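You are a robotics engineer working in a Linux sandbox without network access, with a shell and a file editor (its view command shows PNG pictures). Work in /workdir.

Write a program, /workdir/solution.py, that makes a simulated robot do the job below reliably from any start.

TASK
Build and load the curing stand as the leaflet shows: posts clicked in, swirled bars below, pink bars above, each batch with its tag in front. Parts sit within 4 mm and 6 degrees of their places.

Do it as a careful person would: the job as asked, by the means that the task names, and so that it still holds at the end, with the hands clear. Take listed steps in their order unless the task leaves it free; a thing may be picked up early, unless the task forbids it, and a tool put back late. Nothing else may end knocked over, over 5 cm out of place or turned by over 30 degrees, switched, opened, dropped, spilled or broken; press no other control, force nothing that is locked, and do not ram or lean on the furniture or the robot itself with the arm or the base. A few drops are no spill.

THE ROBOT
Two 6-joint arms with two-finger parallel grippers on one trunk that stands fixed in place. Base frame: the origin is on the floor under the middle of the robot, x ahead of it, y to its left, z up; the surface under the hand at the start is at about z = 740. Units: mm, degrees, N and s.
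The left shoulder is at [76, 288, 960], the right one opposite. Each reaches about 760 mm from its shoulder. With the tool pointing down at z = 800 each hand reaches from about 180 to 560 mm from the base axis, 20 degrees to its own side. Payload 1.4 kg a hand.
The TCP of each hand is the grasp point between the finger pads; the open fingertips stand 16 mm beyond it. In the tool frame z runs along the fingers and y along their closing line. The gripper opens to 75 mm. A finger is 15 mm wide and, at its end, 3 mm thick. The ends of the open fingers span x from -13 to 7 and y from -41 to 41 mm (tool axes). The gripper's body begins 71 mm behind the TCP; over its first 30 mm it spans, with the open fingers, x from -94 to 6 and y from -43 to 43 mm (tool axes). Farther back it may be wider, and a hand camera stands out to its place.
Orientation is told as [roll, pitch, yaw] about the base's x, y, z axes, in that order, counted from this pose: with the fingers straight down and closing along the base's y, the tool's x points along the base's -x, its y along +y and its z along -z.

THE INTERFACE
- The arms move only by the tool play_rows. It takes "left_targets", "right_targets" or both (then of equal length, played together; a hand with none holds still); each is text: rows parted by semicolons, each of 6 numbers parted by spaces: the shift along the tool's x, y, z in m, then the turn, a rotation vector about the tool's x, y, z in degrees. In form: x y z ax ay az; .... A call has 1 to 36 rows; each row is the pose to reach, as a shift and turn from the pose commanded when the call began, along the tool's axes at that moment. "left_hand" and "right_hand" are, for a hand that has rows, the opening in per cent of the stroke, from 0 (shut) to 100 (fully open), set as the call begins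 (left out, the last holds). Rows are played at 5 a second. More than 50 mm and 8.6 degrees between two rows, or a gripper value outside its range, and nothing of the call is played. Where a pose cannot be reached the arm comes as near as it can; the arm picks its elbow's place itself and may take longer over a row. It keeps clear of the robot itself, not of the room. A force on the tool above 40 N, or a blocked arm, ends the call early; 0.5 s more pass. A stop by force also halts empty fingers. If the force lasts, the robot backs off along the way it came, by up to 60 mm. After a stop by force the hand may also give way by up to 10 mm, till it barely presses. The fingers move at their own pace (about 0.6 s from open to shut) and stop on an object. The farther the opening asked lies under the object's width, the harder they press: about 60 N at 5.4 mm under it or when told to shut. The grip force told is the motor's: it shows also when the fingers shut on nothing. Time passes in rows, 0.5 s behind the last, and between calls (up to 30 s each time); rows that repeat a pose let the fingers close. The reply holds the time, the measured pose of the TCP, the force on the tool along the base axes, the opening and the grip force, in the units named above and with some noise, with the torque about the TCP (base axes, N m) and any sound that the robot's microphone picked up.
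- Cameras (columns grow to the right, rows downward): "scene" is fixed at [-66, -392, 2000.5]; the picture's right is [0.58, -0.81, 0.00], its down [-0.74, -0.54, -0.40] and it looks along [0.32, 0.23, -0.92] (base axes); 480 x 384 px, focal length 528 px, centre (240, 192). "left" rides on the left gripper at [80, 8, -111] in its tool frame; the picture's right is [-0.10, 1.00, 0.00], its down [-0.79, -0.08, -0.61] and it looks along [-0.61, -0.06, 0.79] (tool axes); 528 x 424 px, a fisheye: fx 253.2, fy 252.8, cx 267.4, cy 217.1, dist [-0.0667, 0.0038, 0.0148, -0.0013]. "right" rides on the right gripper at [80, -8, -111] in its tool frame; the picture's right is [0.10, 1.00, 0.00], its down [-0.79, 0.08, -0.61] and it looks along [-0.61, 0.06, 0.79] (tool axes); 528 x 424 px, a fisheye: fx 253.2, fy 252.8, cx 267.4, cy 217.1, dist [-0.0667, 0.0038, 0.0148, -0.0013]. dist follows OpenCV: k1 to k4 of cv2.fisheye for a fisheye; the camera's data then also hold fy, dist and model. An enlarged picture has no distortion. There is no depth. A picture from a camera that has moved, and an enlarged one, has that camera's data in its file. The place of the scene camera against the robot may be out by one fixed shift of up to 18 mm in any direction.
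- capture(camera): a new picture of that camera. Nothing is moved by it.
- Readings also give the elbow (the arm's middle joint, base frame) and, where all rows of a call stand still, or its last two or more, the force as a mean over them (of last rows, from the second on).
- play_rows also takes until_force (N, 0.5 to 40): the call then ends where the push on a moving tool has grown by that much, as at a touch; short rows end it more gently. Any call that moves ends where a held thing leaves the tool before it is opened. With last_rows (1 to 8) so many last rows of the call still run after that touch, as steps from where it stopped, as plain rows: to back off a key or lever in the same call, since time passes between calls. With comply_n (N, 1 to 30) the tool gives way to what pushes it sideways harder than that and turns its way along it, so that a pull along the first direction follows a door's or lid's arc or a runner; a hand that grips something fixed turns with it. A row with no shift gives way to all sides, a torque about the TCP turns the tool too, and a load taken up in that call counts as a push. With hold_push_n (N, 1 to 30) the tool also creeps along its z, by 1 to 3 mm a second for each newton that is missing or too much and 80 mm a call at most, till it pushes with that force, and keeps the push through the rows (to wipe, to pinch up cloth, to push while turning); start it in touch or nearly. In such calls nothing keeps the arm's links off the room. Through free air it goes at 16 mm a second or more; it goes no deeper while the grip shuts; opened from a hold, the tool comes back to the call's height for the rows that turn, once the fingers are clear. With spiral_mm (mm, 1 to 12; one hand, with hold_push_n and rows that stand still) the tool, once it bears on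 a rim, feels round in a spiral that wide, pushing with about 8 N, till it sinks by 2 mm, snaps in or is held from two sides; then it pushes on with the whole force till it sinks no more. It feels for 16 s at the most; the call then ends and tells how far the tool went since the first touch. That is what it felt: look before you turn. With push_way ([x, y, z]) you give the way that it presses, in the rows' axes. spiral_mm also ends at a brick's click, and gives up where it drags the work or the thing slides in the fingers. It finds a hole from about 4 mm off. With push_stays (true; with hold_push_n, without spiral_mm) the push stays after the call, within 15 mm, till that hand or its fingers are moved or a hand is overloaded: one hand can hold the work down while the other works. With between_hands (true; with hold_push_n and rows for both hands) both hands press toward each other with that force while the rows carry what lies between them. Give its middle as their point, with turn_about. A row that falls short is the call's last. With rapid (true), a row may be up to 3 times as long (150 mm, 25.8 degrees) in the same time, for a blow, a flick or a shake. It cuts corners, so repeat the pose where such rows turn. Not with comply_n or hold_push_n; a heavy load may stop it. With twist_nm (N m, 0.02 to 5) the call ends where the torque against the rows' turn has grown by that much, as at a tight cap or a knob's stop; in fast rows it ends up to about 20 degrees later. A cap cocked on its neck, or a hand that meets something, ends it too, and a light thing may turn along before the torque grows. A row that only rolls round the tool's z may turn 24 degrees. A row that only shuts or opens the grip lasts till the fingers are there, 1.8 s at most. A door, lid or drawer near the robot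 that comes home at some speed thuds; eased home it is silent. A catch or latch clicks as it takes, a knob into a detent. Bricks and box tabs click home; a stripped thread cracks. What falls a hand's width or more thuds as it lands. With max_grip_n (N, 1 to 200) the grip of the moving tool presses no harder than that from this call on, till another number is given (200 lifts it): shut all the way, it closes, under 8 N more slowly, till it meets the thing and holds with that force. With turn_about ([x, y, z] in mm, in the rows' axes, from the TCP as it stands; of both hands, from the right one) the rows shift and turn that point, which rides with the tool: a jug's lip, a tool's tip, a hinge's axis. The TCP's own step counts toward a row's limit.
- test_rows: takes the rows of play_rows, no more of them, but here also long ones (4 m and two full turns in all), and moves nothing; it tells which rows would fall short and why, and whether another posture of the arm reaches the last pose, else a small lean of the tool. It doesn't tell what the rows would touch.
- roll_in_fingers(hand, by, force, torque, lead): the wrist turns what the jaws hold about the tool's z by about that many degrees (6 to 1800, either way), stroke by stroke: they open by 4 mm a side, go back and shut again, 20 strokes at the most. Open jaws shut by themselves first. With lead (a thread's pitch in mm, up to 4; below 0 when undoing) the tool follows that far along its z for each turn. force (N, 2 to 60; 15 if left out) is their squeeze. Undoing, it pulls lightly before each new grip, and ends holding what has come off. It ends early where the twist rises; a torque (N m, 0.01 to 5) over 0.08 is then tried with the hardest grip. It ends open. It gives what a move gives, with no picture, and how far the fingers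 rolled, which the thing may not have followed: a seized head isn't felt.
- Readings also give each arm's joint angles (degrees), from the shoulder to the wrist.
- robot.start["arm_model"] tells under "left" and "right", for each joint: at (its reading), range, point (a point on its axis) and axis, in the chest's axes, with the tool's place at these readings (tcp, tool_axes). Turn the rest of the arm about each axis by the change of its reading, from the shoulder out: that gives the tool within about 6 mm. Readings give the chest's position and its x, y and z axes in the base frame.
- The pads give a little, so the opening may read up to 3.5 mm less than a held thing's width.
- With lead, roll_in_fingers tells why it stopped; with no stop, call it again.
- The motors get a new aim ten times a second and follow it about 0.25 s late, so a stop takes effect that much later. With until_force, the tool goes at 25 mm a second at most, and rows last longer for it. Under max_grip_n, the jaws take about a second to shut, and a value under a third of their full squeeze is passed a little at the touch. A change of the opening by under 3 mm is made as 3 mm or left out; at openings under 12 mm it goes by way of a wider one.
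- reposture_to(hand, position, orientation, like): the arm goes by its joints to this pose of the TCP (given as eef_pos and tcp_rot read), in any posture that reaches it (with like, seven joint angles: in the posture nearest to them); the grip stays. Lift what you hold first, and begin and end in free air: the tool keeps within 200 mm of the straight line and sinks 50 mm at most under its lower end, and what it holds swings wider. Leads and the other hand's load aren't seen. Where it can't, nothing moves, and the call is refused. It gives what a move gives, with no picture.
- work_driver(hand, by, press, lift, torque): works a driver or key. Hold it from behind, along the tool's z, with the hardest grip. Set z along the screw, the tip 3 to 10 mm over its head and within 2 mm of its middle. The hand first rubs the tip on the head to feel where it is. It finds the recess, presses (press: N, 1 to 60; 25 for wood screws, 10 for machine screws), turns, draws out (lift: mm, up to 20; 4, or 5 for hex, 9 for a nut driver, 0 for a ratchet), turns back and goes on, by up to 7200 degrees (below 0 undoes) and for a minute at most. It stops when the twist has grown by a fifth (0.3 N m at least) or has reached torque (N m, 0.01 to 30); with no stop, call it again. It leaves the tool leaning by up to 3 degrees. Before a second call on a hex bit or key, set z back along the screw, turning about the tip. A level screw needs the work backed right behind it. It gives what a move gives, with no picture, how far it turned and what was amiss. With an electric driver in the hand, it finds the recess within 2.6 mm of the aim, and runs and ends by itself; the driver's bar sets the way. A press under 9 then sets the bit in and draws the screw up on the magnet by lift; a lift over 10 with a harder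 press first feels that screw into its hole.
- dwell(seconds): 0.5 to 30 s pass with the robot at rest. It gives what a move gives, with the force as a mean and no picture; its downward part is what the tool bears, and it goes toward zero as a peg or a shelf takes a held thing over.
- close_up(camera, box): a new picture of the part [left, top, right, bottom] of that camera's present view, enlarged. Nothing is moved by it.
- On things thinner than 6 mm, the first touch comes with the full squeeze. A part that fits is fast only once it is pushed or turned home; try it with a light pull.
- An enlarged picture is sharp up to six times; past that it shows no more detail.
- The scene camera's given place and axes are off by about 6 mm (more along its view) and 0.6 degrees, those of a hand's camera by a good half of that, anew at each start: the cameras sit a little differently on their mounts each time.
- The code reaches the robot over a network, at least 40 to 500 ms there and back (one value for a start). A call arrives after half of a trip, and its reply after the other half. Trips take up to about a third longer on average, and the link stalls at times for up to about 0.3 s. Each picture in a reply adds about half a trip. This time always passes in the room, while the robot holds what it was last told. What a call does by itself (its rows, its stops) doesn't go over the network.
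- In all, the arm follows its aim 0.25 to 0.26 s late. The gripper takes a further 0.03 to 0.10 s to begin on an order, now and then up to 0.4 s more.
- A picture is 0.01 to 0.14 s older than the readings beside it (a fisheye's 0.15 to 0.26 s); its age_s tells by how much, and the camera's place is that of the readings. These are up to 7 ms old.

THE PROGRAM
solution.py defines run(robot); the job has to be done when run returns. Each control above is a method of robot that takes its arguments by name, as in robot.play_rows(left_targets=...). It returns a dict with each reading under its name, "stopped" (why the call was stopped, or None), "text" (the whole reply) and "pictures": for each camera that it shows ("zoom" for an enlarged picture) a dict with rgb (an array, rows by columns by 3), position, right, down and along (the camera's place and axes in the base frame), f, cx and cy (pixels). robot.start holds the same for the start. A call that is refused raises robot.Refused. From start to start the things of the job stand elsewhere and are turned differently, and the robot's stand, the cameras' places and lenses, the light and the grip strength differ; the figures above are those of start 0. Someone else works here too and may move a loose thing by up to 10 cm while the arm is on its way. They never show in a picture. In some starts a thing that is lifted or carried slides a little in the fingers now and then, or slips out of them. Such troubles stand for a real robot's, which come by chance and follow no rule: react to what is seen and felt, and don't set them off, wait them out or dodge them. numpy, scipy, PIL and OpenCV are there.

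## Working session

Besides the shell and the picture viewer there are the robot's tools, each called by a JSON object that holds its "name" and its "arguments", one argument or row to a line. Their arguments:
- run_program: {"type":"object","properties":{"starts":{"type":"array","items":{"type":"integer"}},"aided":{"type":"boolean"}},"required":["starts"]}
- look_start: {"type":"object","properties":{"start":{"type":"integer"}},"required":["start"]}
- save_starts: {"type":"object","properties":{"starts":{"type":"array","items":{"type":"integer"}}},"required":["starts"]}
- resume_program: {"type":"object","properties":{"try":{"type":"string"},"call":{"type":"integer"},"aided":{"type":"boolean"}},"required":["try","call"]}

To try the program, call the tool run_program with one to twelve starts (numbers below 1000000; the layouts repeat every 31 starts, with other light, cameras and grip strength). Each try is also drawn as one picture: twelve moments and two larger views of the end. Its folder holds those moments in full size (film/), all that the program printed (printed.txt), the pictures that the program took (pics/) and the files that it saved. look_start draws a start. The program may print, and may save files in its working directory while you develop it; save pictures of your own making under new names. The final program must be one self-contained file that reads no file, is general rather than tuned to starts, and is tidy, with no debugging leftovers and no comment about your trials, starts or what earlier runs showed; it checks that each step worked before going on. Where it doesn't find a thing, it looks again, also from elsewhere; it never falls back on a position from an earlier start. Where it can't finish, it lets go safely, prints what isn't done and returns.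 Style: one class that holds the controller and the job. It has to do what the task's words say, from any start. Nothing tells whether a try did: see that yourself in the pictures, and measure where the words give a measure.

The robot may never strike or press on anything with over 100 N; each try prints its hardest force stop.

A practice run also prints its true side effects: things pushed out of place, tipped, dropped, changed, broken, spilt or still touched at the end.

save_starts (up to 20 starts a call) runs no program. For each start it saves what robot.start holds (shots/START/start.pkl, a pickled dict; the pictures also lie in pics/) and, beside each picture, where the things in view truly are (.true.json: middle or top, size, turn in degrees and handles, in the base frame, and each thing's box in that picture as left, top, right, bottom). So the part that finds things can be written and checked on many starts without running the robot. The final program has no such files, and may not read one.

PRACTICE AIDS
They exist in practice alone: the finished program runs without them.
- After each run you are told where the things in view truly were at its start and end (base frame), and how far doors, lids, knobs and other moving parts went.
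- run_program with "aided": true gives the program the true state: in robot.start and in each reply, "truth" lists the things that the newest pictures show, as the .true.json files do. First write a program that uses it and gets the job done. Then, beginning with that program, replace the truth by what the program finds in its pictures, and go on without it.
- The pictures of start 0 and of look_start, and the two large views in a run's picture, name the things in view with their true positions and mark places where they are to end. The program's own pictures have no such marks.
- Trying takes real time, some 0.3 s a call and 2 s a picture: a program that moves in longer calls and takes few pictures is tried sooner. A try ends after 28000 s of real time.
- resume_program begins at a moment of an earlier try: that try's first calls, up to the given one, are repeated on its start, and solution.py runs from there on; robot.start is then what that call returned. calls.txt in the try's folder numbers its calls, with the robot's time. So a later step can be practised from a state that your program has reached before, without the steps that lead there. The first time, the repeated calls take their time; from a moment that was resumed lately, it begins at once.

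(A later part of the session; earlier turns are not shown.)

{"name": "run_program", "arguments": {
  "starts": [0,1,2,3,4,5,6,7,8,9],
  "aided": true
}}

```text
start 0: the program ran to its end; ended at 40 s after 20 calls; force stops 0; side effects: none; picture: runs/010_start0/film.png
truly, at the start (base frame, mm): bottom slatted shelf middle [408.0, -118.0, 748.0], turned -92.0 degrees; green-ended shelf middle [243.0, -127.0, 748.0], turned -93.0 degrees; swirled soap bar middle [209.0, 144.0, 770.0], turned -111.0 degrees; swirled soap bar middle [273.0, 133.0, 770.0], turned -90.0 degrees; swirled soap bar middle [337.0, 144.0, 770.0], turned -81.0 degrees; swirled soap bar middle [403.0, 133.0, 770.0], turned -92.0 degrees; swirled soap bar middle [458.0, 150.0, 770.0], turned -94.0 degrees; swirled soap bar middle [528.0, 144.0, 770.0], turned -86.0 degrees; batch tag middle [538.0, 32.0, 764.0], turned -94.0 degrees; rose clay soap bar middle [210.0, -376.0, 770.0], turned -106.0 degrees; rose clay soap bar middle [267.0, -377.0, 770.0], turned -90.0 degrees; rose clay soap bar middle [330.0, -396.0, 770.0], turned -94.0 degrees; rose clay soap bar middle [389.0, -393.0, 770.0], turned -95.0 degrees; rose clay soap bar middle [450.0, -371.0, 770.0], turned -70.0 degrees; rose clay soap bar middle [523.0, -404.0, 770.0], turned -102.0 degrees; batch tag middle [520.0, -238.0, 764.0], turned -94.0 degrees
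truly, at the end (base frame, mm): bottom slatted shelf middle [408.0, -118.0, 748.0], turned -92.0 degrees; green-ended shelf middle [243.0, -127.0, 748.0], turned -93.0 degrees; swirled soap bar middle [209.0, 144.0, 770.0], turned -111.0 degrees; swirled soap bar middle [273.0, 133.0, 770.0], turned -90.0 degrees; swirled soap bar middle [337.0, 144.0, 770.0], turned -81.0 degrees; swirled soap bar middle [403.0, 133.0, 770.0], turned -92.0 degrees; swirled soap bar middle [458.0, 150.0, 770.0], turned -94.0 degrees; swirled soap bar middle [528.0, 144.0, 770.0], turned -86.0 degrees; batch tag middle [538.0, 32.0, 764.0], turned -94.0 degrees; rose clay soap bar middle [210.0, -376.0, 770.0], turned -106.0 degrees; rose clay soap bar middle [267.0, -377.0, 770.0], turned -90.0 degrees; rose clay soap bar middle [330.0, -396.0, 770.0], turned -94.0 degrees; rose clay soap bar middle [389.0, -393.0, 770.0], turned -95.0 degrees; rose clay soap bar middle [450.0, -371.0, 770.0], turned -70.0 degrees; rose clay soap bar middle [523.0, -404.0, 770.0], turned -102.0 degrees; batch tag middle [520.0, -238.0, 764.0], turned -94.0 degrees

start 1: the program ran to its end; ended at 44 s after 20 calls; force stops 0; side effects: none; picture: runs/010_start1/film.png
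truly, at the start (base frame, mm): bottom slatted shelf middle [462.0, 35.0, 748.0], turned -91.0 degrees; green-ended shelf middle [297.0, 43.0, 748.0], turned -89.0 degrees; swirled soap bar middle [253.0, 281.0, 770.0], turned -87.0 degrees; swirled soap bar middle [304.0, 302.0, 770.0], turned -84.0 degrees; swirled soap bar middle [357.0, 305.0, 770.0], turned -94.0 degrees; swirled soap bar middle [441.0, 302.0, 770.0], turned -87.0 degrees; swirled soap bar middle [513.0, 286.0, 770.0], turned -93.0 degrees; swirled soap bar middle [575.0, 265.0, 770.0], turned -69.0 degrees; batch tag middle [580.0, 168.0, 764.0], turned -89.0 degrees; rose clay soap bar middle [254.0, -215.0, 770.0], turned -79.0 degrees; rose clay soap bar middle [320.0, -257.0, 770.0], turned -110.0 degrees; rose clay soap bar middle [379.0, -214.0, 770.0], turned -92.0 degrees; rose clay soap bar middle [435.0, -237.0, 770.0], turned -80.0 degrees; rose clay soap bar middle [511.0, -218.0, 770.0], turned -85.0 degrees; rose clay soap bar middle [585.0, -241.0, 770.0], turned -98.0 degrees; batch tag middle [585.0, -102.0, 764.0], turned -89.0 degrees
truly, at the end (base frame, mm): bottom slatted shelf middle [462.0, 35.0, 748.0], turned -91.0 degrees; green-ended shelf middle [297.0, 43.0, 748.0], turned -89.0 degrees; swirled soap bar middle [253.0, 281.0, 770.0], turned -87.0 degrees; swirled soap bar middle [304.0, 302.0, 770.0], turned -84.0 degrees; swirled soap bar middle [357.0, 305.0, 770.0], turned -94.0 degrees; swirled soap bar middle [441.0, 302.0, 770.0], turned -87.0 degrees; swirled soap bar middle [513.0, 286.0, 770.0], turned -93.0 degrees; swirled soap bar middle [575.0, 265.0, 770.0], turned -69.0 degrees; batch tag middle [580.0, 168.0, 764.0], turned -89.0 degrees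; rose clay soap bar middle [254.0, -215.0, 770.0], turned -79.0 degrees; rose clay soap bar middle [320.0, -257.0, 770.0], turned -110.0 degrees; rose clay soap bar middle [379.0, -214.0, 770.0], turned -92.0 degrees; rose clay soap bar middle [435.0, -237.0, 770.0], turned -80.0 degrees; rose clay soap bar middle [511.0, -218.0, 770.0], turned -85.0 degrees; rose clay soap bar middle [585.0, -241.0, 770.0], turned -98.0 degrees; batch tag middle [585.0, -102.0, 764.0], turned -89.0 degrees

start 2: the program ran to its end; ended at 42 s after 20 calls; force stops 0; side effects: none; picture: runs/010_start2/film.png
truly, at the start (base frame, mm): bottom slatted shelf middle [415.0, -20.0, 748.0], turned -90.0 degrees; green-ended shelf middle [267.0, -7.0, 748.0], turned -90.0 degrees; swirled soap bar middle [199.0, 224.0, 770.0], turned -78.0 degrees; swirled soap bar middle [279.0, 245.0, 770.0], turned -85.0 degrees; swirled soap bar middle [339.0, 235.0, 770.0], turned -92.0 degrees; swirled soap bar middle [395.0, 262.0, 770.0], turned -81.0 degrees; swirled soap bar middle [450.0, 240.0, 770.0], turned -95.0 degrees; swirled soap bar middle [562.0, 241.0, 770.0], turned -77.0 degrees; batch tag middle [525.0, 100.0, 764.0], turned -87.0 degrees; rose clay soap bar middle [200.0, -275.0, 770.0], turned -95.0 degrees; rose clay soap bar middle [278.0, -255.0, 770.0], turned -85.0 degrees; rose clay soap bar middle [338.0, -300.0, 770.0], turned -92.0 degrees; rose clay soap bar middle [397.0, -304.0, 770.0], turned -86.0 degrees; rose clay soap bar middle [450.0, -297.0, 770.0], turned -87.0 degrees; rose clay soap bar middle [519.0, -273.0, 770.0], turned -93.0 degrees; batch tag middle [537.0, -170.0, 764.0], turned -87.0 degrees
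truly, at the end (base frame, mm): bottom slatted shelf middle [415.0, -20.0, 748.0], turned -90.0 degrees; green-ended shelf middle [267.0, -7.0, 748.0], turned -90.0 degrees; swirled soap bar middle [199.0, 224.0, 770.0], turned -78.0 degrees; swirled soap bar middle [279.0, 245.0, 770.0], turned -85.0 degrees; swirled soap bar middle [339.0, 235.0, 770.0], turned -92.0 degrees; swirled soap bar middle [395.0, 262.0, 770.0], turned -81.0 degrees; swirled soap bar middle [450.0, 240.0, 770.0], turned -95.0 degrees; swirled soap bar middle [562.0, 241.0, 770.0], turned -77.0 degrees; batch tag middle [525.0, 100.0, 764.0], turned -87.0 degrees; rose clay soap bar middle [200.0, -275.0, 770.0], turned -95.0 degrees; rose clay soap bar middle [278.0, -255.0, 770.0], turned -85.0 degrees; rose clay soap bar middle [338.0, -300.0, 770.0], turned -92.0 degrees; rose clay soap bar middle [397.0, -304.0, 770.0], turned -86.0 degrees; rose clay soap bar middle [450.0, -297.0, 770.0], turned -87.0 degrees; rose clay soap bar middle [519.0, -273.0, 770.0], turned -93.0 degrees; batch tag middle [537.0, -170.0, 764.0], turned -87.0 degrees

start 3: the program ran to its end; ended at 40 s after 20 calls; force stops 0; side effects: none; picture: runs/010_start3/film.png
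truly, at the start (base frame, mm): bottom slatted shelf middle [472.0, -29.0, 748.0], turned -88.0 degrees; green-ended shelf middle [302.0, -31.0, 748.0], turned -93.0 degrees; swirled soap bar middle [266.0, 224.0, 770.0], turned -100.0 degrees; swirled soap bar middle [328.0, 269.0, 770.0], turned -96.0 degrees; swirled soap bar middle [382.0, 224.0, 770.0], turned -97.0 degrees; swirled soap bar middle [439.0, 209.0, 770.0], turned -95.0 degrees; swirled soap bar middle [510.0, 244.0, 770.0], turned -95.0 degrees; swirled soap bar middle [581.0, 239.0, 770.0], turned -73.0 degrees; batch tag middle [601.0, 110.0, 764.0], turned -90.0 degrees; rose clay soap bar middle [263.0, -299.0, 770.0], turned -95.0 degrees; rose clay soap bar middle [329.0, -301.0, 770.0], turned -87.0 degrees; rose clay soap bar middle [384.0, -318.0, 770.0], turned -91.0 degrees; rose clay soap bar middle [430.0, -266.0, 770.0], turned -89.0 degrees; rose clay soap bar middle [481.0, -302.0, 770.0], turned -94.0 degrees; rose clay soap bar middle [553.0, -279.0, 770.0], turned -106.0 degrees; batch tag middle [603.0, -160.0, 764.0], turned -90.0 degrees
truly, at the end (base frame, mm): bottom slatted shelf middle [472.0, -29.0, 748.0], turned -88.0 degrees; green-ended shelf middle [302.0, -31.0, 748.0], turned -93.0 degrees; swirled soap bar middle [266.0, 224.0, 770.0], turned -100.0 degrees; swirled soap bar middle [328.0, 269.0, 770.0], turned -96.0 degrees; swirled soap bar middle [382.0, 224.0, 770.0], turned -97.0 degrees; swirled soap bar middle [439.0, 209.0, 770.0], turned -95.0 degrees; swirled soap bar middle [510.0, 244.0, 770.0], turned -95.0 degrees; swirled soap bar middle [581.0, 239.0, 770.0], turned -73.0 degrees; batch tag middle [601.0, 110.0, 764.0], turned -90.0 degrees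; rose clay soap bar middle [263.0, -299.0, 770.0], turned -95.0 degrees; rose clay soap bar middle [329.0, -301.0, 770.0], turned -87.0 degrees; rose clay soap bar middle [384.0, -318.0, 770.0], turned -91.0 degrees; rose clay soap bar middle [430.0, -266.0, 770.0], turned -89.0 degrees; rose clay soap bar middle [481.0, -302.0, 770.0], turned -94.0 degrees; rose clay soap bar middle [553.0, -279.0, 770.0], turned -106.0 degrees; batch tag middle [603.0, -160.0, 764.0], turned -90.0 degrees

start 4: the program ran to its end; ended at 37 s after 20 calls; force stops 0; side effects: none; picture: runs/010_start4/film.png
truly, at the start (base frame, mm): bottom slatted shelf middle [417.0, 76.0, 748.0], turned -94.0 degrees; green-ended shelf middle [245.0, 84.0, 748.0], turned -89.0 degrees; swirled soap bar middle [201.0, 346.0, 770.0], turned -86.0 degrees; swirled soap bar middle [253.0, 367.0, 770.0], turned -88.0 degrees; swirled soap bar middle [340.0, 316.0, 770.0], turned -94.0 degrees; swirled soap bar middle [392.0, 358.0, 770.0], turned -83.0 degrees; swirled soap bar middle [459.0, 361.0, 770.0], turned -98.0 degrees; swirled soap bar middle [519.0, 352.0, 770.0], turned -85.0 degrees; batch tag middle [544.0, 212.0, 764.0], turned -93.0 degrees; rose clay soap bar middle [213.0, -150.0, 770.0], turned -86.0 degrees; rose clay soap bar middle [273.0, -226.0, 770.0], turned -84.0 degrees; rose clay soap bar middle [325.0, -175.0, 770.0], turned -90.0 degrees; rose clay soap bar middle [389.0, -185.0, 770.0], turned -70.0 degrees; rose clay soap bar middle [455.0, -212.0, 770.0], turned -101.0 degrees; rose clay soap bar middle [545.0, -199.0, 770.0], turned -103.0 degrees; batch tag middle [532.0, -57.0, 764.0], turned -93.0 degrees
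truly, at the end (base frame, mm): bottom slatted shelf middle [417.0, 76.0, 748.0], turned -94.0 degrees; green-ended shelf middle [245.0, 84.0, 748.0], turned -89.0 degrees; swirled soap bar middle [201.0, 346.0, 770.0], turned -86.0 degrees; swirled soap bar middle [253.0, 367.0, 770.0], turned -88.0 degrees; swirled soap bar middle [340.0, 316.0, 770.0], turned -94.0 degrees; swirled soap bar middle [392.0, 358.0, 770.0], turned -83.0 degrees; swirled soap bar middle [459.0, 361.0, 770.0], turned -98.0 degrees; swirled soap bar middle [519.0, 352.0, 770.0], turned -85.0 degrees; batch tag middle [544.0, 212.0, 764.0], turned -93.0 degrees; rose clay soap bar middle [213.0, -150.0, 770.0], turned -86.0 degrees; rose clay soap bar middle [273.0, -226.0, 770.0], turned -84.0 degrees; rose clay soap bar middle [325.0, -175.0, 770.0], turned -90.0 degrees; rose clay soap bar middle [389.0, -185.0, 770.0], turned -70.0 degrees; rose clay soap bar middle [455.0, -212.0, 770.0], turned -101.0 degrees; rose clay soap bar middle [545.0, -199.0, 770.0], turned -103.0 degrees; batch tag middle [532.0, -57.0, 764.0], turned -93.0 degrees

start 5: the program ran to its end; ended at 48 s after 20 calls; force stops 0; side effects: none; picture: runs/010_start5/film.png
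truly, at the start (base frame, mm): bottom slatted shelf middle [415.0, -75.0, 748.0], turned -88.0 degrees; green-ended shelf middle [241.0, -55.0, 748.0], turned -90.0 degrees; swirled soap bar middle [206.0, 214.0, 770.0], turned -107.0 degrees; swirled soap bar middle [270.0, 175.0, 770.0], turned -88.0 degrees; swirled soap bar middle [327.0, 211.0, 770.0], turned -77.0 degrees; swirled soap bar middle [390.0, 211.0, 770.0], turned -93.0 degrees; swirled soap bar middle [458.0, 203.0, 770.0], turned -84.0 degrees; swirled soap bar middle [540.0, 148.0, 770.0], turned -85.0 degrees; batch tag middle [531.0, 52.0, 764.0], turned -89.0 degrees; rose clay soap bar middle [206.0, -312.0, 770.0], turned -98.0 degrees; rose clay soap bar middle [257.0, -355.0, 770.0], turned -91.0 degrees; rose clay soap bar middle [323.0, -336.0, 770.0], turned -80.0 degrees; rose clay soap bar middle [404.0, -325.0, 770.0], turned -94.0 degrees; rose clay soap bar middle [461.0, -348.0, 770.0], turned -85.0 degrees; rose clay soap bar middle [594.0, -321.0, 770.0], turned -102.0 degrees; batch tag middle [534.0, -218.0, 764.0], turned -89.0 degrees
truly, at the end (base frame, mm): bottom slatted shelf middle [415.0, -75.0, 748.0], turned -88.0 degrees; green-ended shelf middle [241.0, -55.0, 748.0], turned -90.0 degrees; swirled soap bar middle [206.0, 214.0, 770.0], turned -107.0 degrees; swirled soap bar middle [270.0, 175.0, 770.0], turned -88.0 degrees; swirled soap bar middle [327.0, 211.0, 770.0], turned -77.0 degrees; swirled soap bar middle [390.0, 211.0, 770.0], turned -93.0 degrees; swirled soap bar middle [458.0, 203.0, 770.0], turned -84.0 degrees; swirled soap bar middle [540.0, 148.0, 770.0], turned -85.0 degrees; batch tag middle [531.0, 52.0, 764.0], turned -89.0 degrees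; rose clay soap bar middle [206.0, -312.0, 770.0], turned -98.0 degrees; rose clay soap bar middle [257.0, -355.0, 770.0], turned -91.0 degrees; rose clay soap bar middle [323.0, -336.0, 770.0], turned -80.0 degrees; rose clay soap bar middle [404.0, -325.0, 770.0], turned -94.0 degrees; rose clay soap bar middle [461.0, -348.0, 770.0], turned -85.0 degrees; rose clay soap bar middle [594.0, -321.0, 770.0], turned -102.0 degrees; batch tag middle [534.0, -218.0, 764.0], turned -89.0 degrees

start 6: the program ran to its end; ended at 42 s after 20 calls; force stops 0; side effects: none; picture: runs/010_start6/film.png
truly, at the start (base frame, mm): bottom slatted shelf middle [444.0, 89.0, 748.0], turned -86.0 degrees; green-ended shelf middle [252.0, 69.0, 748.0], turned -95.0 degrees; swirled soap bar middle [214.0, 338.0, 770.0], turned -87.0 degrees; swirled soap bar middle [275.0, 323.0, 770.0], turned -74.0 degrees; swirled soap bar middle [334.0, 329.0, 770.0], turned -85.0 degrees; swirled soap bar middle [392.0, 320.0, 770.0], turned -89.0 degrees; swirled soap bar middle [456.0, 353.0, 770.0], turned -102.0 degrees; swirled soap bar middle [566.0, 311.0, 770.0], turned -98.0 degrees; batch tag middle [562.0, 180.0, 764.0], turned -89.0 degrees; rose clay soap bar middle [193.0, -220.0, 770.0], turned -76.0 degrees; rose clay soap bar middle [258.0, -175.0, 770.0], turned -93.0 degrees; rose clay soap bar middle [336.0, -174.0, 770.0], turned -85.0 degrees; rose clay soap bar middle [393.0, -205.0, 770.0], turned -91.0 degrees; rose clay soap bar middle [453.0, -186.0, 770.0], turned -107.0 degrees; rose clay soap bar middle [526.0, -187.0, 770.0], turned -87.0 degrees; batch tag middle [568.0, -90.0, 764.0], turned -89.0 degrees
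truly, at the end (base frame, mm): bottom slatted shelf middle [444.0, 89.0, 748.0], turned -86.0 degrees; green-ended shelf middle [252.0, 69.0, 748.0], turned -95.0 degrees; swirled soap bar middle [214.0, 338.0, 770.0], turned -87.0 degrees; swirled soap bar middle [275.0, 323.0, 770.0], turned -74.0 degrees; swirled soap bar middle [334.0, 329.0, 770.0], turned -85.0 degrees; swirled soap bar middle [392.0, 320.0, 770.0], turned -89.0 degrees; swirled soap bar middle [456.0, 353.0, 770.0], turned -102.0 degrees; swirled soap bar middle [566.0, 311.0, 770.0], turned -98.0 degrees; batch tag middle [562.0, 180.0, 764.0], turned -89.0 degrees; rose clay soap bar middle [193.0, -220.0, 770.0], turned -76.0 degrees; rose clay soap bar middle [258.0, -175.0, 770.0], turned -93.0 degrees; rose clay soap bar middle [336.0, -174.0, 770.0], turned -85.0 degrees; rose clay soap bar middle [393.0, -205.0, 770.0], turned -91.0 degrees; rose clay soap bar middle [453.0, -186.0, 770.0], turned -107.0 degrees; rose clay soap bar middle [526.0, -187.0, 770.0], turned -87.0 degrees; batch tag middle [568.0, -90.0, 764.0], turned -89.0 degrees

start 7: the program ran to its end; ended at 37 s after 20 calls; force stops 0; side effects: none; picture: runs/010_start7/film.png
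truly, at the start (base frame, mm): bottom slatted shelf middle [413.0, -81.0, 748.0], turned -94.0 degrees; green-ended shelf middle [240.0, -80.0, 748.0], turned -88.0 degrees; swirled soap bar middle [211.0, 163.0, 770.0], turned -90.0 degrees; swirled soap bar middle [262.0, 151.0, 770.0], turned -94.0 degrees; swirled soap bar middle [343.0, 186.0, 770.0], turned -91.0 degrees; swirled soap bar middle [391.0, 204.0, 770.0], turned -94.0 degrees; swirled soap bar middle [446.0, 172.0, 770.0], turned -79.0 degrees; swirled soap bar middle [526.0, 193.0, 770.0], turned -77.0 degrees; batch tag middle [547.0, 79.0, 764.0], turned -94.0 degrees; rose clay soap bar middle [209.0, -362.0, 770.0], turned -104.0 degrees; rose clay soap bar middle [267.0, -352.0, 770.0], turned -95.0 degrees; rose clay soap bar middle [314.0, -323.0, 770.0], turned -90.0 degrees; rose clay soap bar middle [370.0, -334.0, 770.0], turned -88.0 degrees; rose clay soap bar middle [447.0, -346.0, 770.0], turned -92.0 degrees; rose clay soap bar middle [519.0, -315.0, 770.0], turned -112.0 degrees; batch tag middle [529.0, -190.0, 764.0], turned -94.0 degrees
truly, at the end (base frame, mm): bottom slatted shelf middle [413.0, -81.0, 748.0], turned -94.0 degrees; green-ended shelf middle [240.0, -80.0, 748.0], turned -88.0 degrees; swirled soap bar middle [211.0, 163.0, 770.0], turned -90.0 degrees; swirled soap bar middle [262.0, 151.0, 770.0], turned -94.0 degrees; swirled soap bar middle [343.0, 186.0, 770.0], turned -91.0 degrees; swirled soap bar middle [391.0, 204.0, 770.0], turned -94.0 degrees; swirled soap bar middle [446.0, 172.0, 770.0], turned -79.0 degrees; swirled soap bar middle [526.0, 193.0, 770.0], turned -77.0 degrees; batch tag middle [547.0, 79.0, 764.0], turned -94.0 degrees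; rose clay soap bar middle [209.0, -362.0, 770.0], turned -104.0 degrees; rose clay soap bar middle [267.0, -352.0, 770.0], turned -95.0 degrees; rose clay soap bar middle [314.0, -323.0, 770.0], turned -90.0 degrees; rose clay soap bar middle [370.0, -334.0, 770.0], turned -88.0 degrees; rose clay soap bar middle [447.0, -346.0, 770.0], turned -92.0 degrees; rose clay soap bar middle [519.0, -315.0, 770.0], turned -112.0 degrees; batch tag middle [529.0, -190.0, 764.0], turned -94.0 degrees

start 8: the program ran to its end; ended at 45 s after 20 calls; force stops 0; side effects: none; picture: runs/010_start8/film.png
truly, at the start (base frame, mm): bottom slatted shelf middle [422.0, 80.0, 748.0], turned -91.0 degrees; green-ended shelf middle [240.0, 82.0, 748.0], turned -91.0 degrees; swirled soap bar middle [210.0, 319.0, 770.0], turned -78.0 degrees; swirled soap bar middle [266.0, 348.0, 770.0], turned -87.0 degrees; swirled soap bar middle [322.0, 323.0, 770.0], turned -83.0 degrees; swirled soap bar middle [401.0, 369.0, 770.0], turned -88.0 degrees; swirled soap bar middle [450.0, 326.0, 770.0], turned -86.0 degrees; swirled soap bar middle [525.0, 343.0, 770.0], turned -100.0 degrees; batch tag middle [558.0, 203.0, 764.0], turned -96.0 degrees; rose clay soap bar middle [207.0, -153.0, 770.0], turned -101.0 degrees; rose clay soap bar middle [263.0, -180.0, 770.0], turned -90.0 degrees; rose clay soap bar middle [327.0, -212.0, 770.0], turned -100.0 degrees; rose clay soap bar middle [396.0, -187.0, 770.0], turned -91.0 degrees; rose clay soap bar middle [457.0, -193.0, 770.0], turned -86.0 degrees; rose clay soap bar middle [529.0, -164.0, 770.0], turned -56.0 degrees; batch tag middle [530.0, -65.0, 764.0], turned -96.0 degrees
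truly, at the end (base frame, mm): bottom slatted shelf middle [422.0, 80.0, 748.0], turned -91.0 degrees; green-ended shelf middle [240.0, 82.0, 748.0], turned -91.0 degrees; swirled soap bar middle [210.0, 319.0, 770.0], turned -78.0 degrees; swirled soap bar middle [266.0, 348.0, 770.0], turned -87.0 degrees; swirled soap bar middle [322.0, 323.0, 770.0], turned -83.0 degrees; swirled soap bar middle [401.0, 369.0, 770.0], turned -88.0 degrees; swirled soap bar middle [450.0, 326.0, 770.0], turned -86.0 degrees; swirled soap bar middle [525.0, 343.0, 770.0], turned -100.0 degrees; batch tag middle [558.0, 203.0, 764.0], turned -96.0 degrees; rose clay soap bar middle [207.0, -153.0, 770.0], turned -101.0 degrees; rose clay soap bar middle [263.0, -180.0, 770.0], turned -90.0 degrees; rose clay soap bar middle [327.0, -212.0, 770.0], turned -100.0 degrees; rose clay soap bar middle [396.0, -187.0, 770.0], turned -91.0 degrees; rose clay soap bar middle [457.0, -193.0, 770.0], turned -86.0 degrees; rose clay soap bar middle [529.0, -164.0, 770.0], turned -56.0 degrees; batch tag middle [530.0, -65.0, 764.0], turned -96.0 degrees

start 9: the program ran to its end; ended at 38 s after 20 calls; force stops 0; side effects: none; picture: runs/010_start9/film.png
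truly, at the start (base frame, mm): bottom slatted shelf middle [470.0, -122.0, 748.0], turned -89.0 degrees; green-ended shelf middle [285.0, -132.0, 748.0], turned -89.0 degrees; swirled soap bar middle [267.0, 124.0, 770.0], turned -101.0 degrees; swirled soap bar middle [330.0, 137.0, 770.0], turned -82.0 degrees; swirled soap bar middle [380.0, 111.0, 770.0], turned -92.0 degrees; swirled soap bar middle [434.0, 165.0, 770.0], turned -90.0 degrees; swirled soap bar middle [492.0, 130.0, 770.0], turned -103.0 degrees; swirled soap bar middle [590.0, 153.0, 770.0], turned -91.0 degrees; batch tag middle [607.0, 32.0, 764.0], turned -96.0 degrees; rose clay soap bar middle [246.0, -363.0, 770.0], turned -98.0 degrees; rose clay soap bar middle [323.0, -402.0, 770.0], turned -77.0 degrees; rose clay soap bar middle [386.0, -363.0, 770.0], turned -96.0 degrees; rose clay soap bar middle [451.0, -382.0, 770.0], turned -92.0 degrees; rose clay soap bar middle [511.0, -398.0, 770.0], turned -89.0 degrees; rose clay soap bar middle [626.0, -367.0, 770.0], turned -107.0 degrees; batch tag middle [578.0, -237.0, 764.0], turned -96.0 degrees
truly, at the end (base frame, mm): bottom slatted shelf middle [470.0, -122.0, 748.0], turned -89.0 degrees; green-ended shelf middle [285.0, -132.0, 748.0], turned -89.0 degrees; swirled soap bar middle [267.0, 124.0, 770.0], turned -101.0 degrees; swirled soap bar middle [330.0, 137.0, 770.0], turned -82.0 degrees; swirled soap bar middle [380.0, 111.0, 770.0], turned -92.0 degrees; swirled soap bar middle [434.0, 165.0, 770.0], turned -90.0 degrees; swirled soap bar middle [492.0, 130.0, 770.0], turned -103.0 degrees; swirled soap bar middle [590.0, 153.0, 770.0], turned -91.0 degrees; batch tag middle [607.0, 32.0, 764.0], turned -96.0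 degrees; rose clay soap bar middle [246.0, -363.0, 770.0], turned -98.0 degrees; rose clay soap bar middle [323.0, -402.0, 770.0], turned -77.0 degrees; rose clay soap bar middle [386.0, -363.0, 770.0], turned -96.0 degrees; rose clay soap bar middle [451.0, -382.0, 770.0], turned -92.0 degrees; rose clay soap bar middle [511.0, -398.0, 770.0], turned -89.0 degrees; rose clay soap bar middle [626.0, -367.0, 770.0], turned -107.0 degrees; batch tag middle [578.0, -237.0, 764.0], turned -96.0 degrees
```

```bash
cd /workdir && ls -la && cat kin.py && cat vis0.py && cat ctl0.py
```

```text
total 59700
drwxr-xr-x  8 agent agent     4096 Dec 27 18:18 .
drwxr-xr-x 22 root  root      4096 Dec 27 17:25 ..
drwxr-xr-x  2 agent agent     4096 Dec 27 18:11 __pycache__
-rw-r--r--  1 agent agent     2185 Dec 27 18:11 ctl0.py
-rw-r--r--  1 agent agent     1466 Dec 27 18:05 kin.py
-rw-r--r--  1 agent agent     2039 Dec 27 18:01 lib0.py
-rw-r--r--  1 agent agent 61039759 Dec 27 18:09 log6.pkl
-rw-r--r--  1 agent agent      822 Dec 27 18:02 mont.py
drwxr-xr-x  2 agent agent     4096 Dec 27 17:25 pics
drwxr-xr-x 23 agent agent     4096 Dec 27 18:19 runs
drwxr-xr-x 12 agent agent     4096 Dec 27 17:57 shots
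-rw-r--r--  1 agent agent     1144 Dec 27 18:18 solution.py
drwxr-xr-x  3 agent agent     4096 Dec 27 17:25 start0
-rw-r--r--  1 agent agent     1361 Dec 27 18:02 t1.py
-rw-r--r--  1 agent agent     1524 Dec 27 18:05 t2.py
-rw-r--r--  1 agent agent     4753 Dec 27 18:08 t3.py
-rw-r--r--  1 agent agent     1667 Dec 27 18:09 t4.py
-rw-r--r--  1 agent agent     1767 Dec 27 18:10 t5.py
-rw-r--r--  1 agent agent     1136 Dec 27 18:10 t6.py
drwxr-xr-x  2 agent agent     4096 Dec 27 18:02 v
-rw-r--r--  1 agent agent     1354 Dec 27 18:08 vis0.py
import numpy as np
from scipy.spatial.transform import Rotation as Rot
DOWN=np.diag([-1.,1,-1])
SIDE={'left':1,'right':-1}
def rx(a): c,s=np.cos(np.radians(a)),np.sin(np.radians(a)); return np.array([[1,0,0],[0,c,-s],[0,s,c]])
def ry(a): c,s=np.cos(np.radians(a)),np.sin(np.radians(a)); return np.array([[c,0,s],[0,1,0],[-s,0,c]])
def rz(a): c,s=np.cos(np.radians(a)),np.sin(np.radians(a)); return np.array([[c,-s,0],[s,c,0],[0,0,1]])
def pose(R=np.eye(3),p=(0,0,0)):
    T=np.eye(4); T[:3,:3]=R; T[:3,3]=p; return T
def fk(h,q):
    A=rz(q[0]); B=A@ry(q[1]); C=B@ry(q[2]-90); D=C@ry(q[3]-90); R=D@rx(q[4])@rz(q[5])@DOWN
    p=np.array([60,300*SIDE[h],960.])+A@[20,0,0]+B@[0,0,264]+C@[245,0,60]+D@[0,0,-74]+R@[44,0,166.3]
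    return pose(R,p)
FORE=np.hypot(245,60); BEND=np.degrees(np.arctan2(60,245))
def ik(h,T):
    R=T[:3,:3]; w=T[:3,3]-R@[44,0,166.3]-[60,300*SIDE[h],960]
    a=np.degrees(np.arctan2(w[1],w[0])); M=rz(-a)@R@DOWN
    ph=np.degrees(np.arctan2(M[0,2],M[2,2])); r=np.degrees(np.arcsin(-M[1,2])); b=np.degrees(np.arctan2(M[1,0],M[1,1]))
    v=rz(-a)@w+ry(ph)@[0,0,74]-[20,0,0]; d=np.hypot(v[0],v[2])
    e=np.arccos(np.clip((d*d-264**2-FORE**2)/(2*264*FORE),-1,1))
    q2=np.degrees(np.arctan2(v[0],v[2])-np.arctan2(FORE*np.sin(e),264+FORE*np.cos(e))); q4=np.degrees(e)+BEND
    return np.array([a,q2,q4,ph+180-q2-q4,r,b])
def ok(h,T,m=40):
    q=ik(h,T); return q[2]>=m and q[2]<165 and abs(q[3])<84 and abs(q[4])<80 and abs(q[5])<112 and q[1]<110
import numpy as np, cv2
from kin import *
from scipy.spatial.transform import Rotation as Rot
def inv(T): return pose(T[:3,:3].T,-T[:3,:3].T@T[:3,3])
def app(T,P): return P@T[:3,:3].T+T[:3,3]
def twist(v): return pose(Rot.from_rotvec(v[3:],degrees=True).as_matrix(),v[:3])
def untwist(T): return np.r_[T[:3,3],Rot.from_matrix(T[:3,:3]).as_rotvec(degrees=True)]
def cam_pose(c):
    u,_,vt=np.linalg.svd(np.c_[c['right'],c['down'],c['along']]); return pose(u@vt,c['position'])
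def proj(c,X):
    x,y,z=X[...,0],X[...,1],X[...,2]
    if c.get('model')=='fisheye':
        r=np.hypot(x,y)+1e-9; th=np.arctan2(r,z); k=c['dist']; t2=th*th
        d=th*(1+t2*(k[0]+t2*(k[1]+t2*(k[2]+t2*k[3]))))/r
        return np.stack([c['cx']+c['f']*x*d,c['cy']+c['fy']*y*d],-1)-.5
    z=np.maximum(z,1e-3)
    return np.stack([c['cx']+c['f']*x/z,c['cy']+c['f']*y/z],-1)-.5
def sample(img,uv):
    uv=uv.astype(np.float32); sh=uv.shape[:-1]; uv=uv.reshape(-1,sh[-1],2)
    return cv2.remap(img,uv[...,0],uv[...,1],cv2.INTER_LINEAR,borderMode=cv2.BORDER_REPLICATE).reshape(sh+img.shape[2:])
def hidden(P,eye,boxes):
    hit=np.zeros(len(P),bool)
    d=eye-P; d[np.abs(d)<1e-6]=1e-6
    for lo,hi in boxes:
        a=(np.array(lo)+.3-P)/d; b=(np.array(hi)-.3-P)/d
        t0=np.minimum(a,b).max(1); t1=np.maximum(a,b).min(1)
        hit|=(t0<t1)&(t1>0)&(t0<1)
    return hit
import numpy as np, time, pickle
from kin import *
from vis0 import *
np.set_printoptions(precision=2,suppress=True,linewidth=200)
def jac(h,q):
    T=fk(h,q); J=np.zeros((6,6))
    for j in range(6):
        T2=fk(h,q+1e-3*np.eye(6)[j]); J[:3,j]=(T2[:3,3]-T[:3,3])/1000; J[3:,j]=Rot.from_matrix(T2[:3,:3]@T[:3,:3].T).as_rotvec()
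    return J/np.radians(1e-3)
LOG=open('log.txt','w')
def P(*a): print(*a,file=LOG,flush=True)
class C:
    def __init__(s,robot):
        s.r=robot; s.last=robot.start
        s.cmd={h:s.read(h) for h in SIDE}; s.mid={h:np.zeros(6) for h in SIDE}
        s.band={h:np.array([.33,1.2,.95,.75,.6,.55]) for h in SIDE}; s.hist=[]
    def read(s,h): return pose(Rot.from_euler('xyz',s.last[h+'_tcp_rot'],degrees=True).as_matrix()@DOWN,s.last[h+'_eef_pos'])
    def q(s,h): return ik(h,s.read(h))
    def play(s,h,poses,grip=None,**kw):
        rows=[untwist(inv(s.cmd[h])@T)*[1e-3,1e-3,1e-3,1,1,1] for T in poses]
        a={h+'_targets':';'.join(' '.join('%.5f'%v for v in r) for r in rows)}
        if grip is not None: a[h+'_hand']=grip
        s.last=s.r.play_rows(**a,**kw); s.cmd[h]=poses[-1]
        if s.last['stopped']: P('STOP',s.last['stopped']); s.cmd[h]=s.read(h)
    def go(s,h,T,step=30,hold=1,lead=True,**kw):
        T0=s.read(h); q0=s.q(h); d=untwist(inv(T0)@T)
        n=int(np.ceil(1.5*max(np.linalg.norm(d[:3])/step,np.linalg.norm(d[3:])/6)))+1
        u=np.arange(1,n+1)/n; u=u*u*(3-2*u)
        Q=[ik(h,T0@twist(d*k)) for k in u]
        e=ik(h,s.cmd[h])-q0-s.mid[h]; ref=q0.copy(); sg=np.zeros(6); out=[]
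        for q in Q:
            mv=np.abs(q-ref)>.04; sg[mv]=np.sign(q-ref)[mv]; ref[mv]=q[mv]
            w=np.where(sg!=0,sg*s.band[h],np.clip(e,-.6*s.band[h],.6*s.band[h]))
            out.append(fk(h,q+(w+s.mid[h])*lead))
        s.play(h,out+out[-1:]*hold,**kw)
        q=s.q(h); s.hist.append(dict(h=h,q0=q0,qd=Q[-1],q=q,qc=ik(h,s.cmd[h]),sg=sg,F=np.r_[s.last[h+'_wrist_force'],s.last[h+'_wrist_torque']],t=s.last['t']))
        R=s.read(h)
        P('go',T[:3,3],'err',R[:3,3]-T[:3,3],'dq',Q[-1]-q0,'qerr',q-Q[-1],'e',ik(h,s.cmd[h])-q,s.last[h+'_wrist_force'])
def tp(p,yaw=0,tilt=0): return pose(rz(yaw)@ry(-tilt)@DOWN,p)
```

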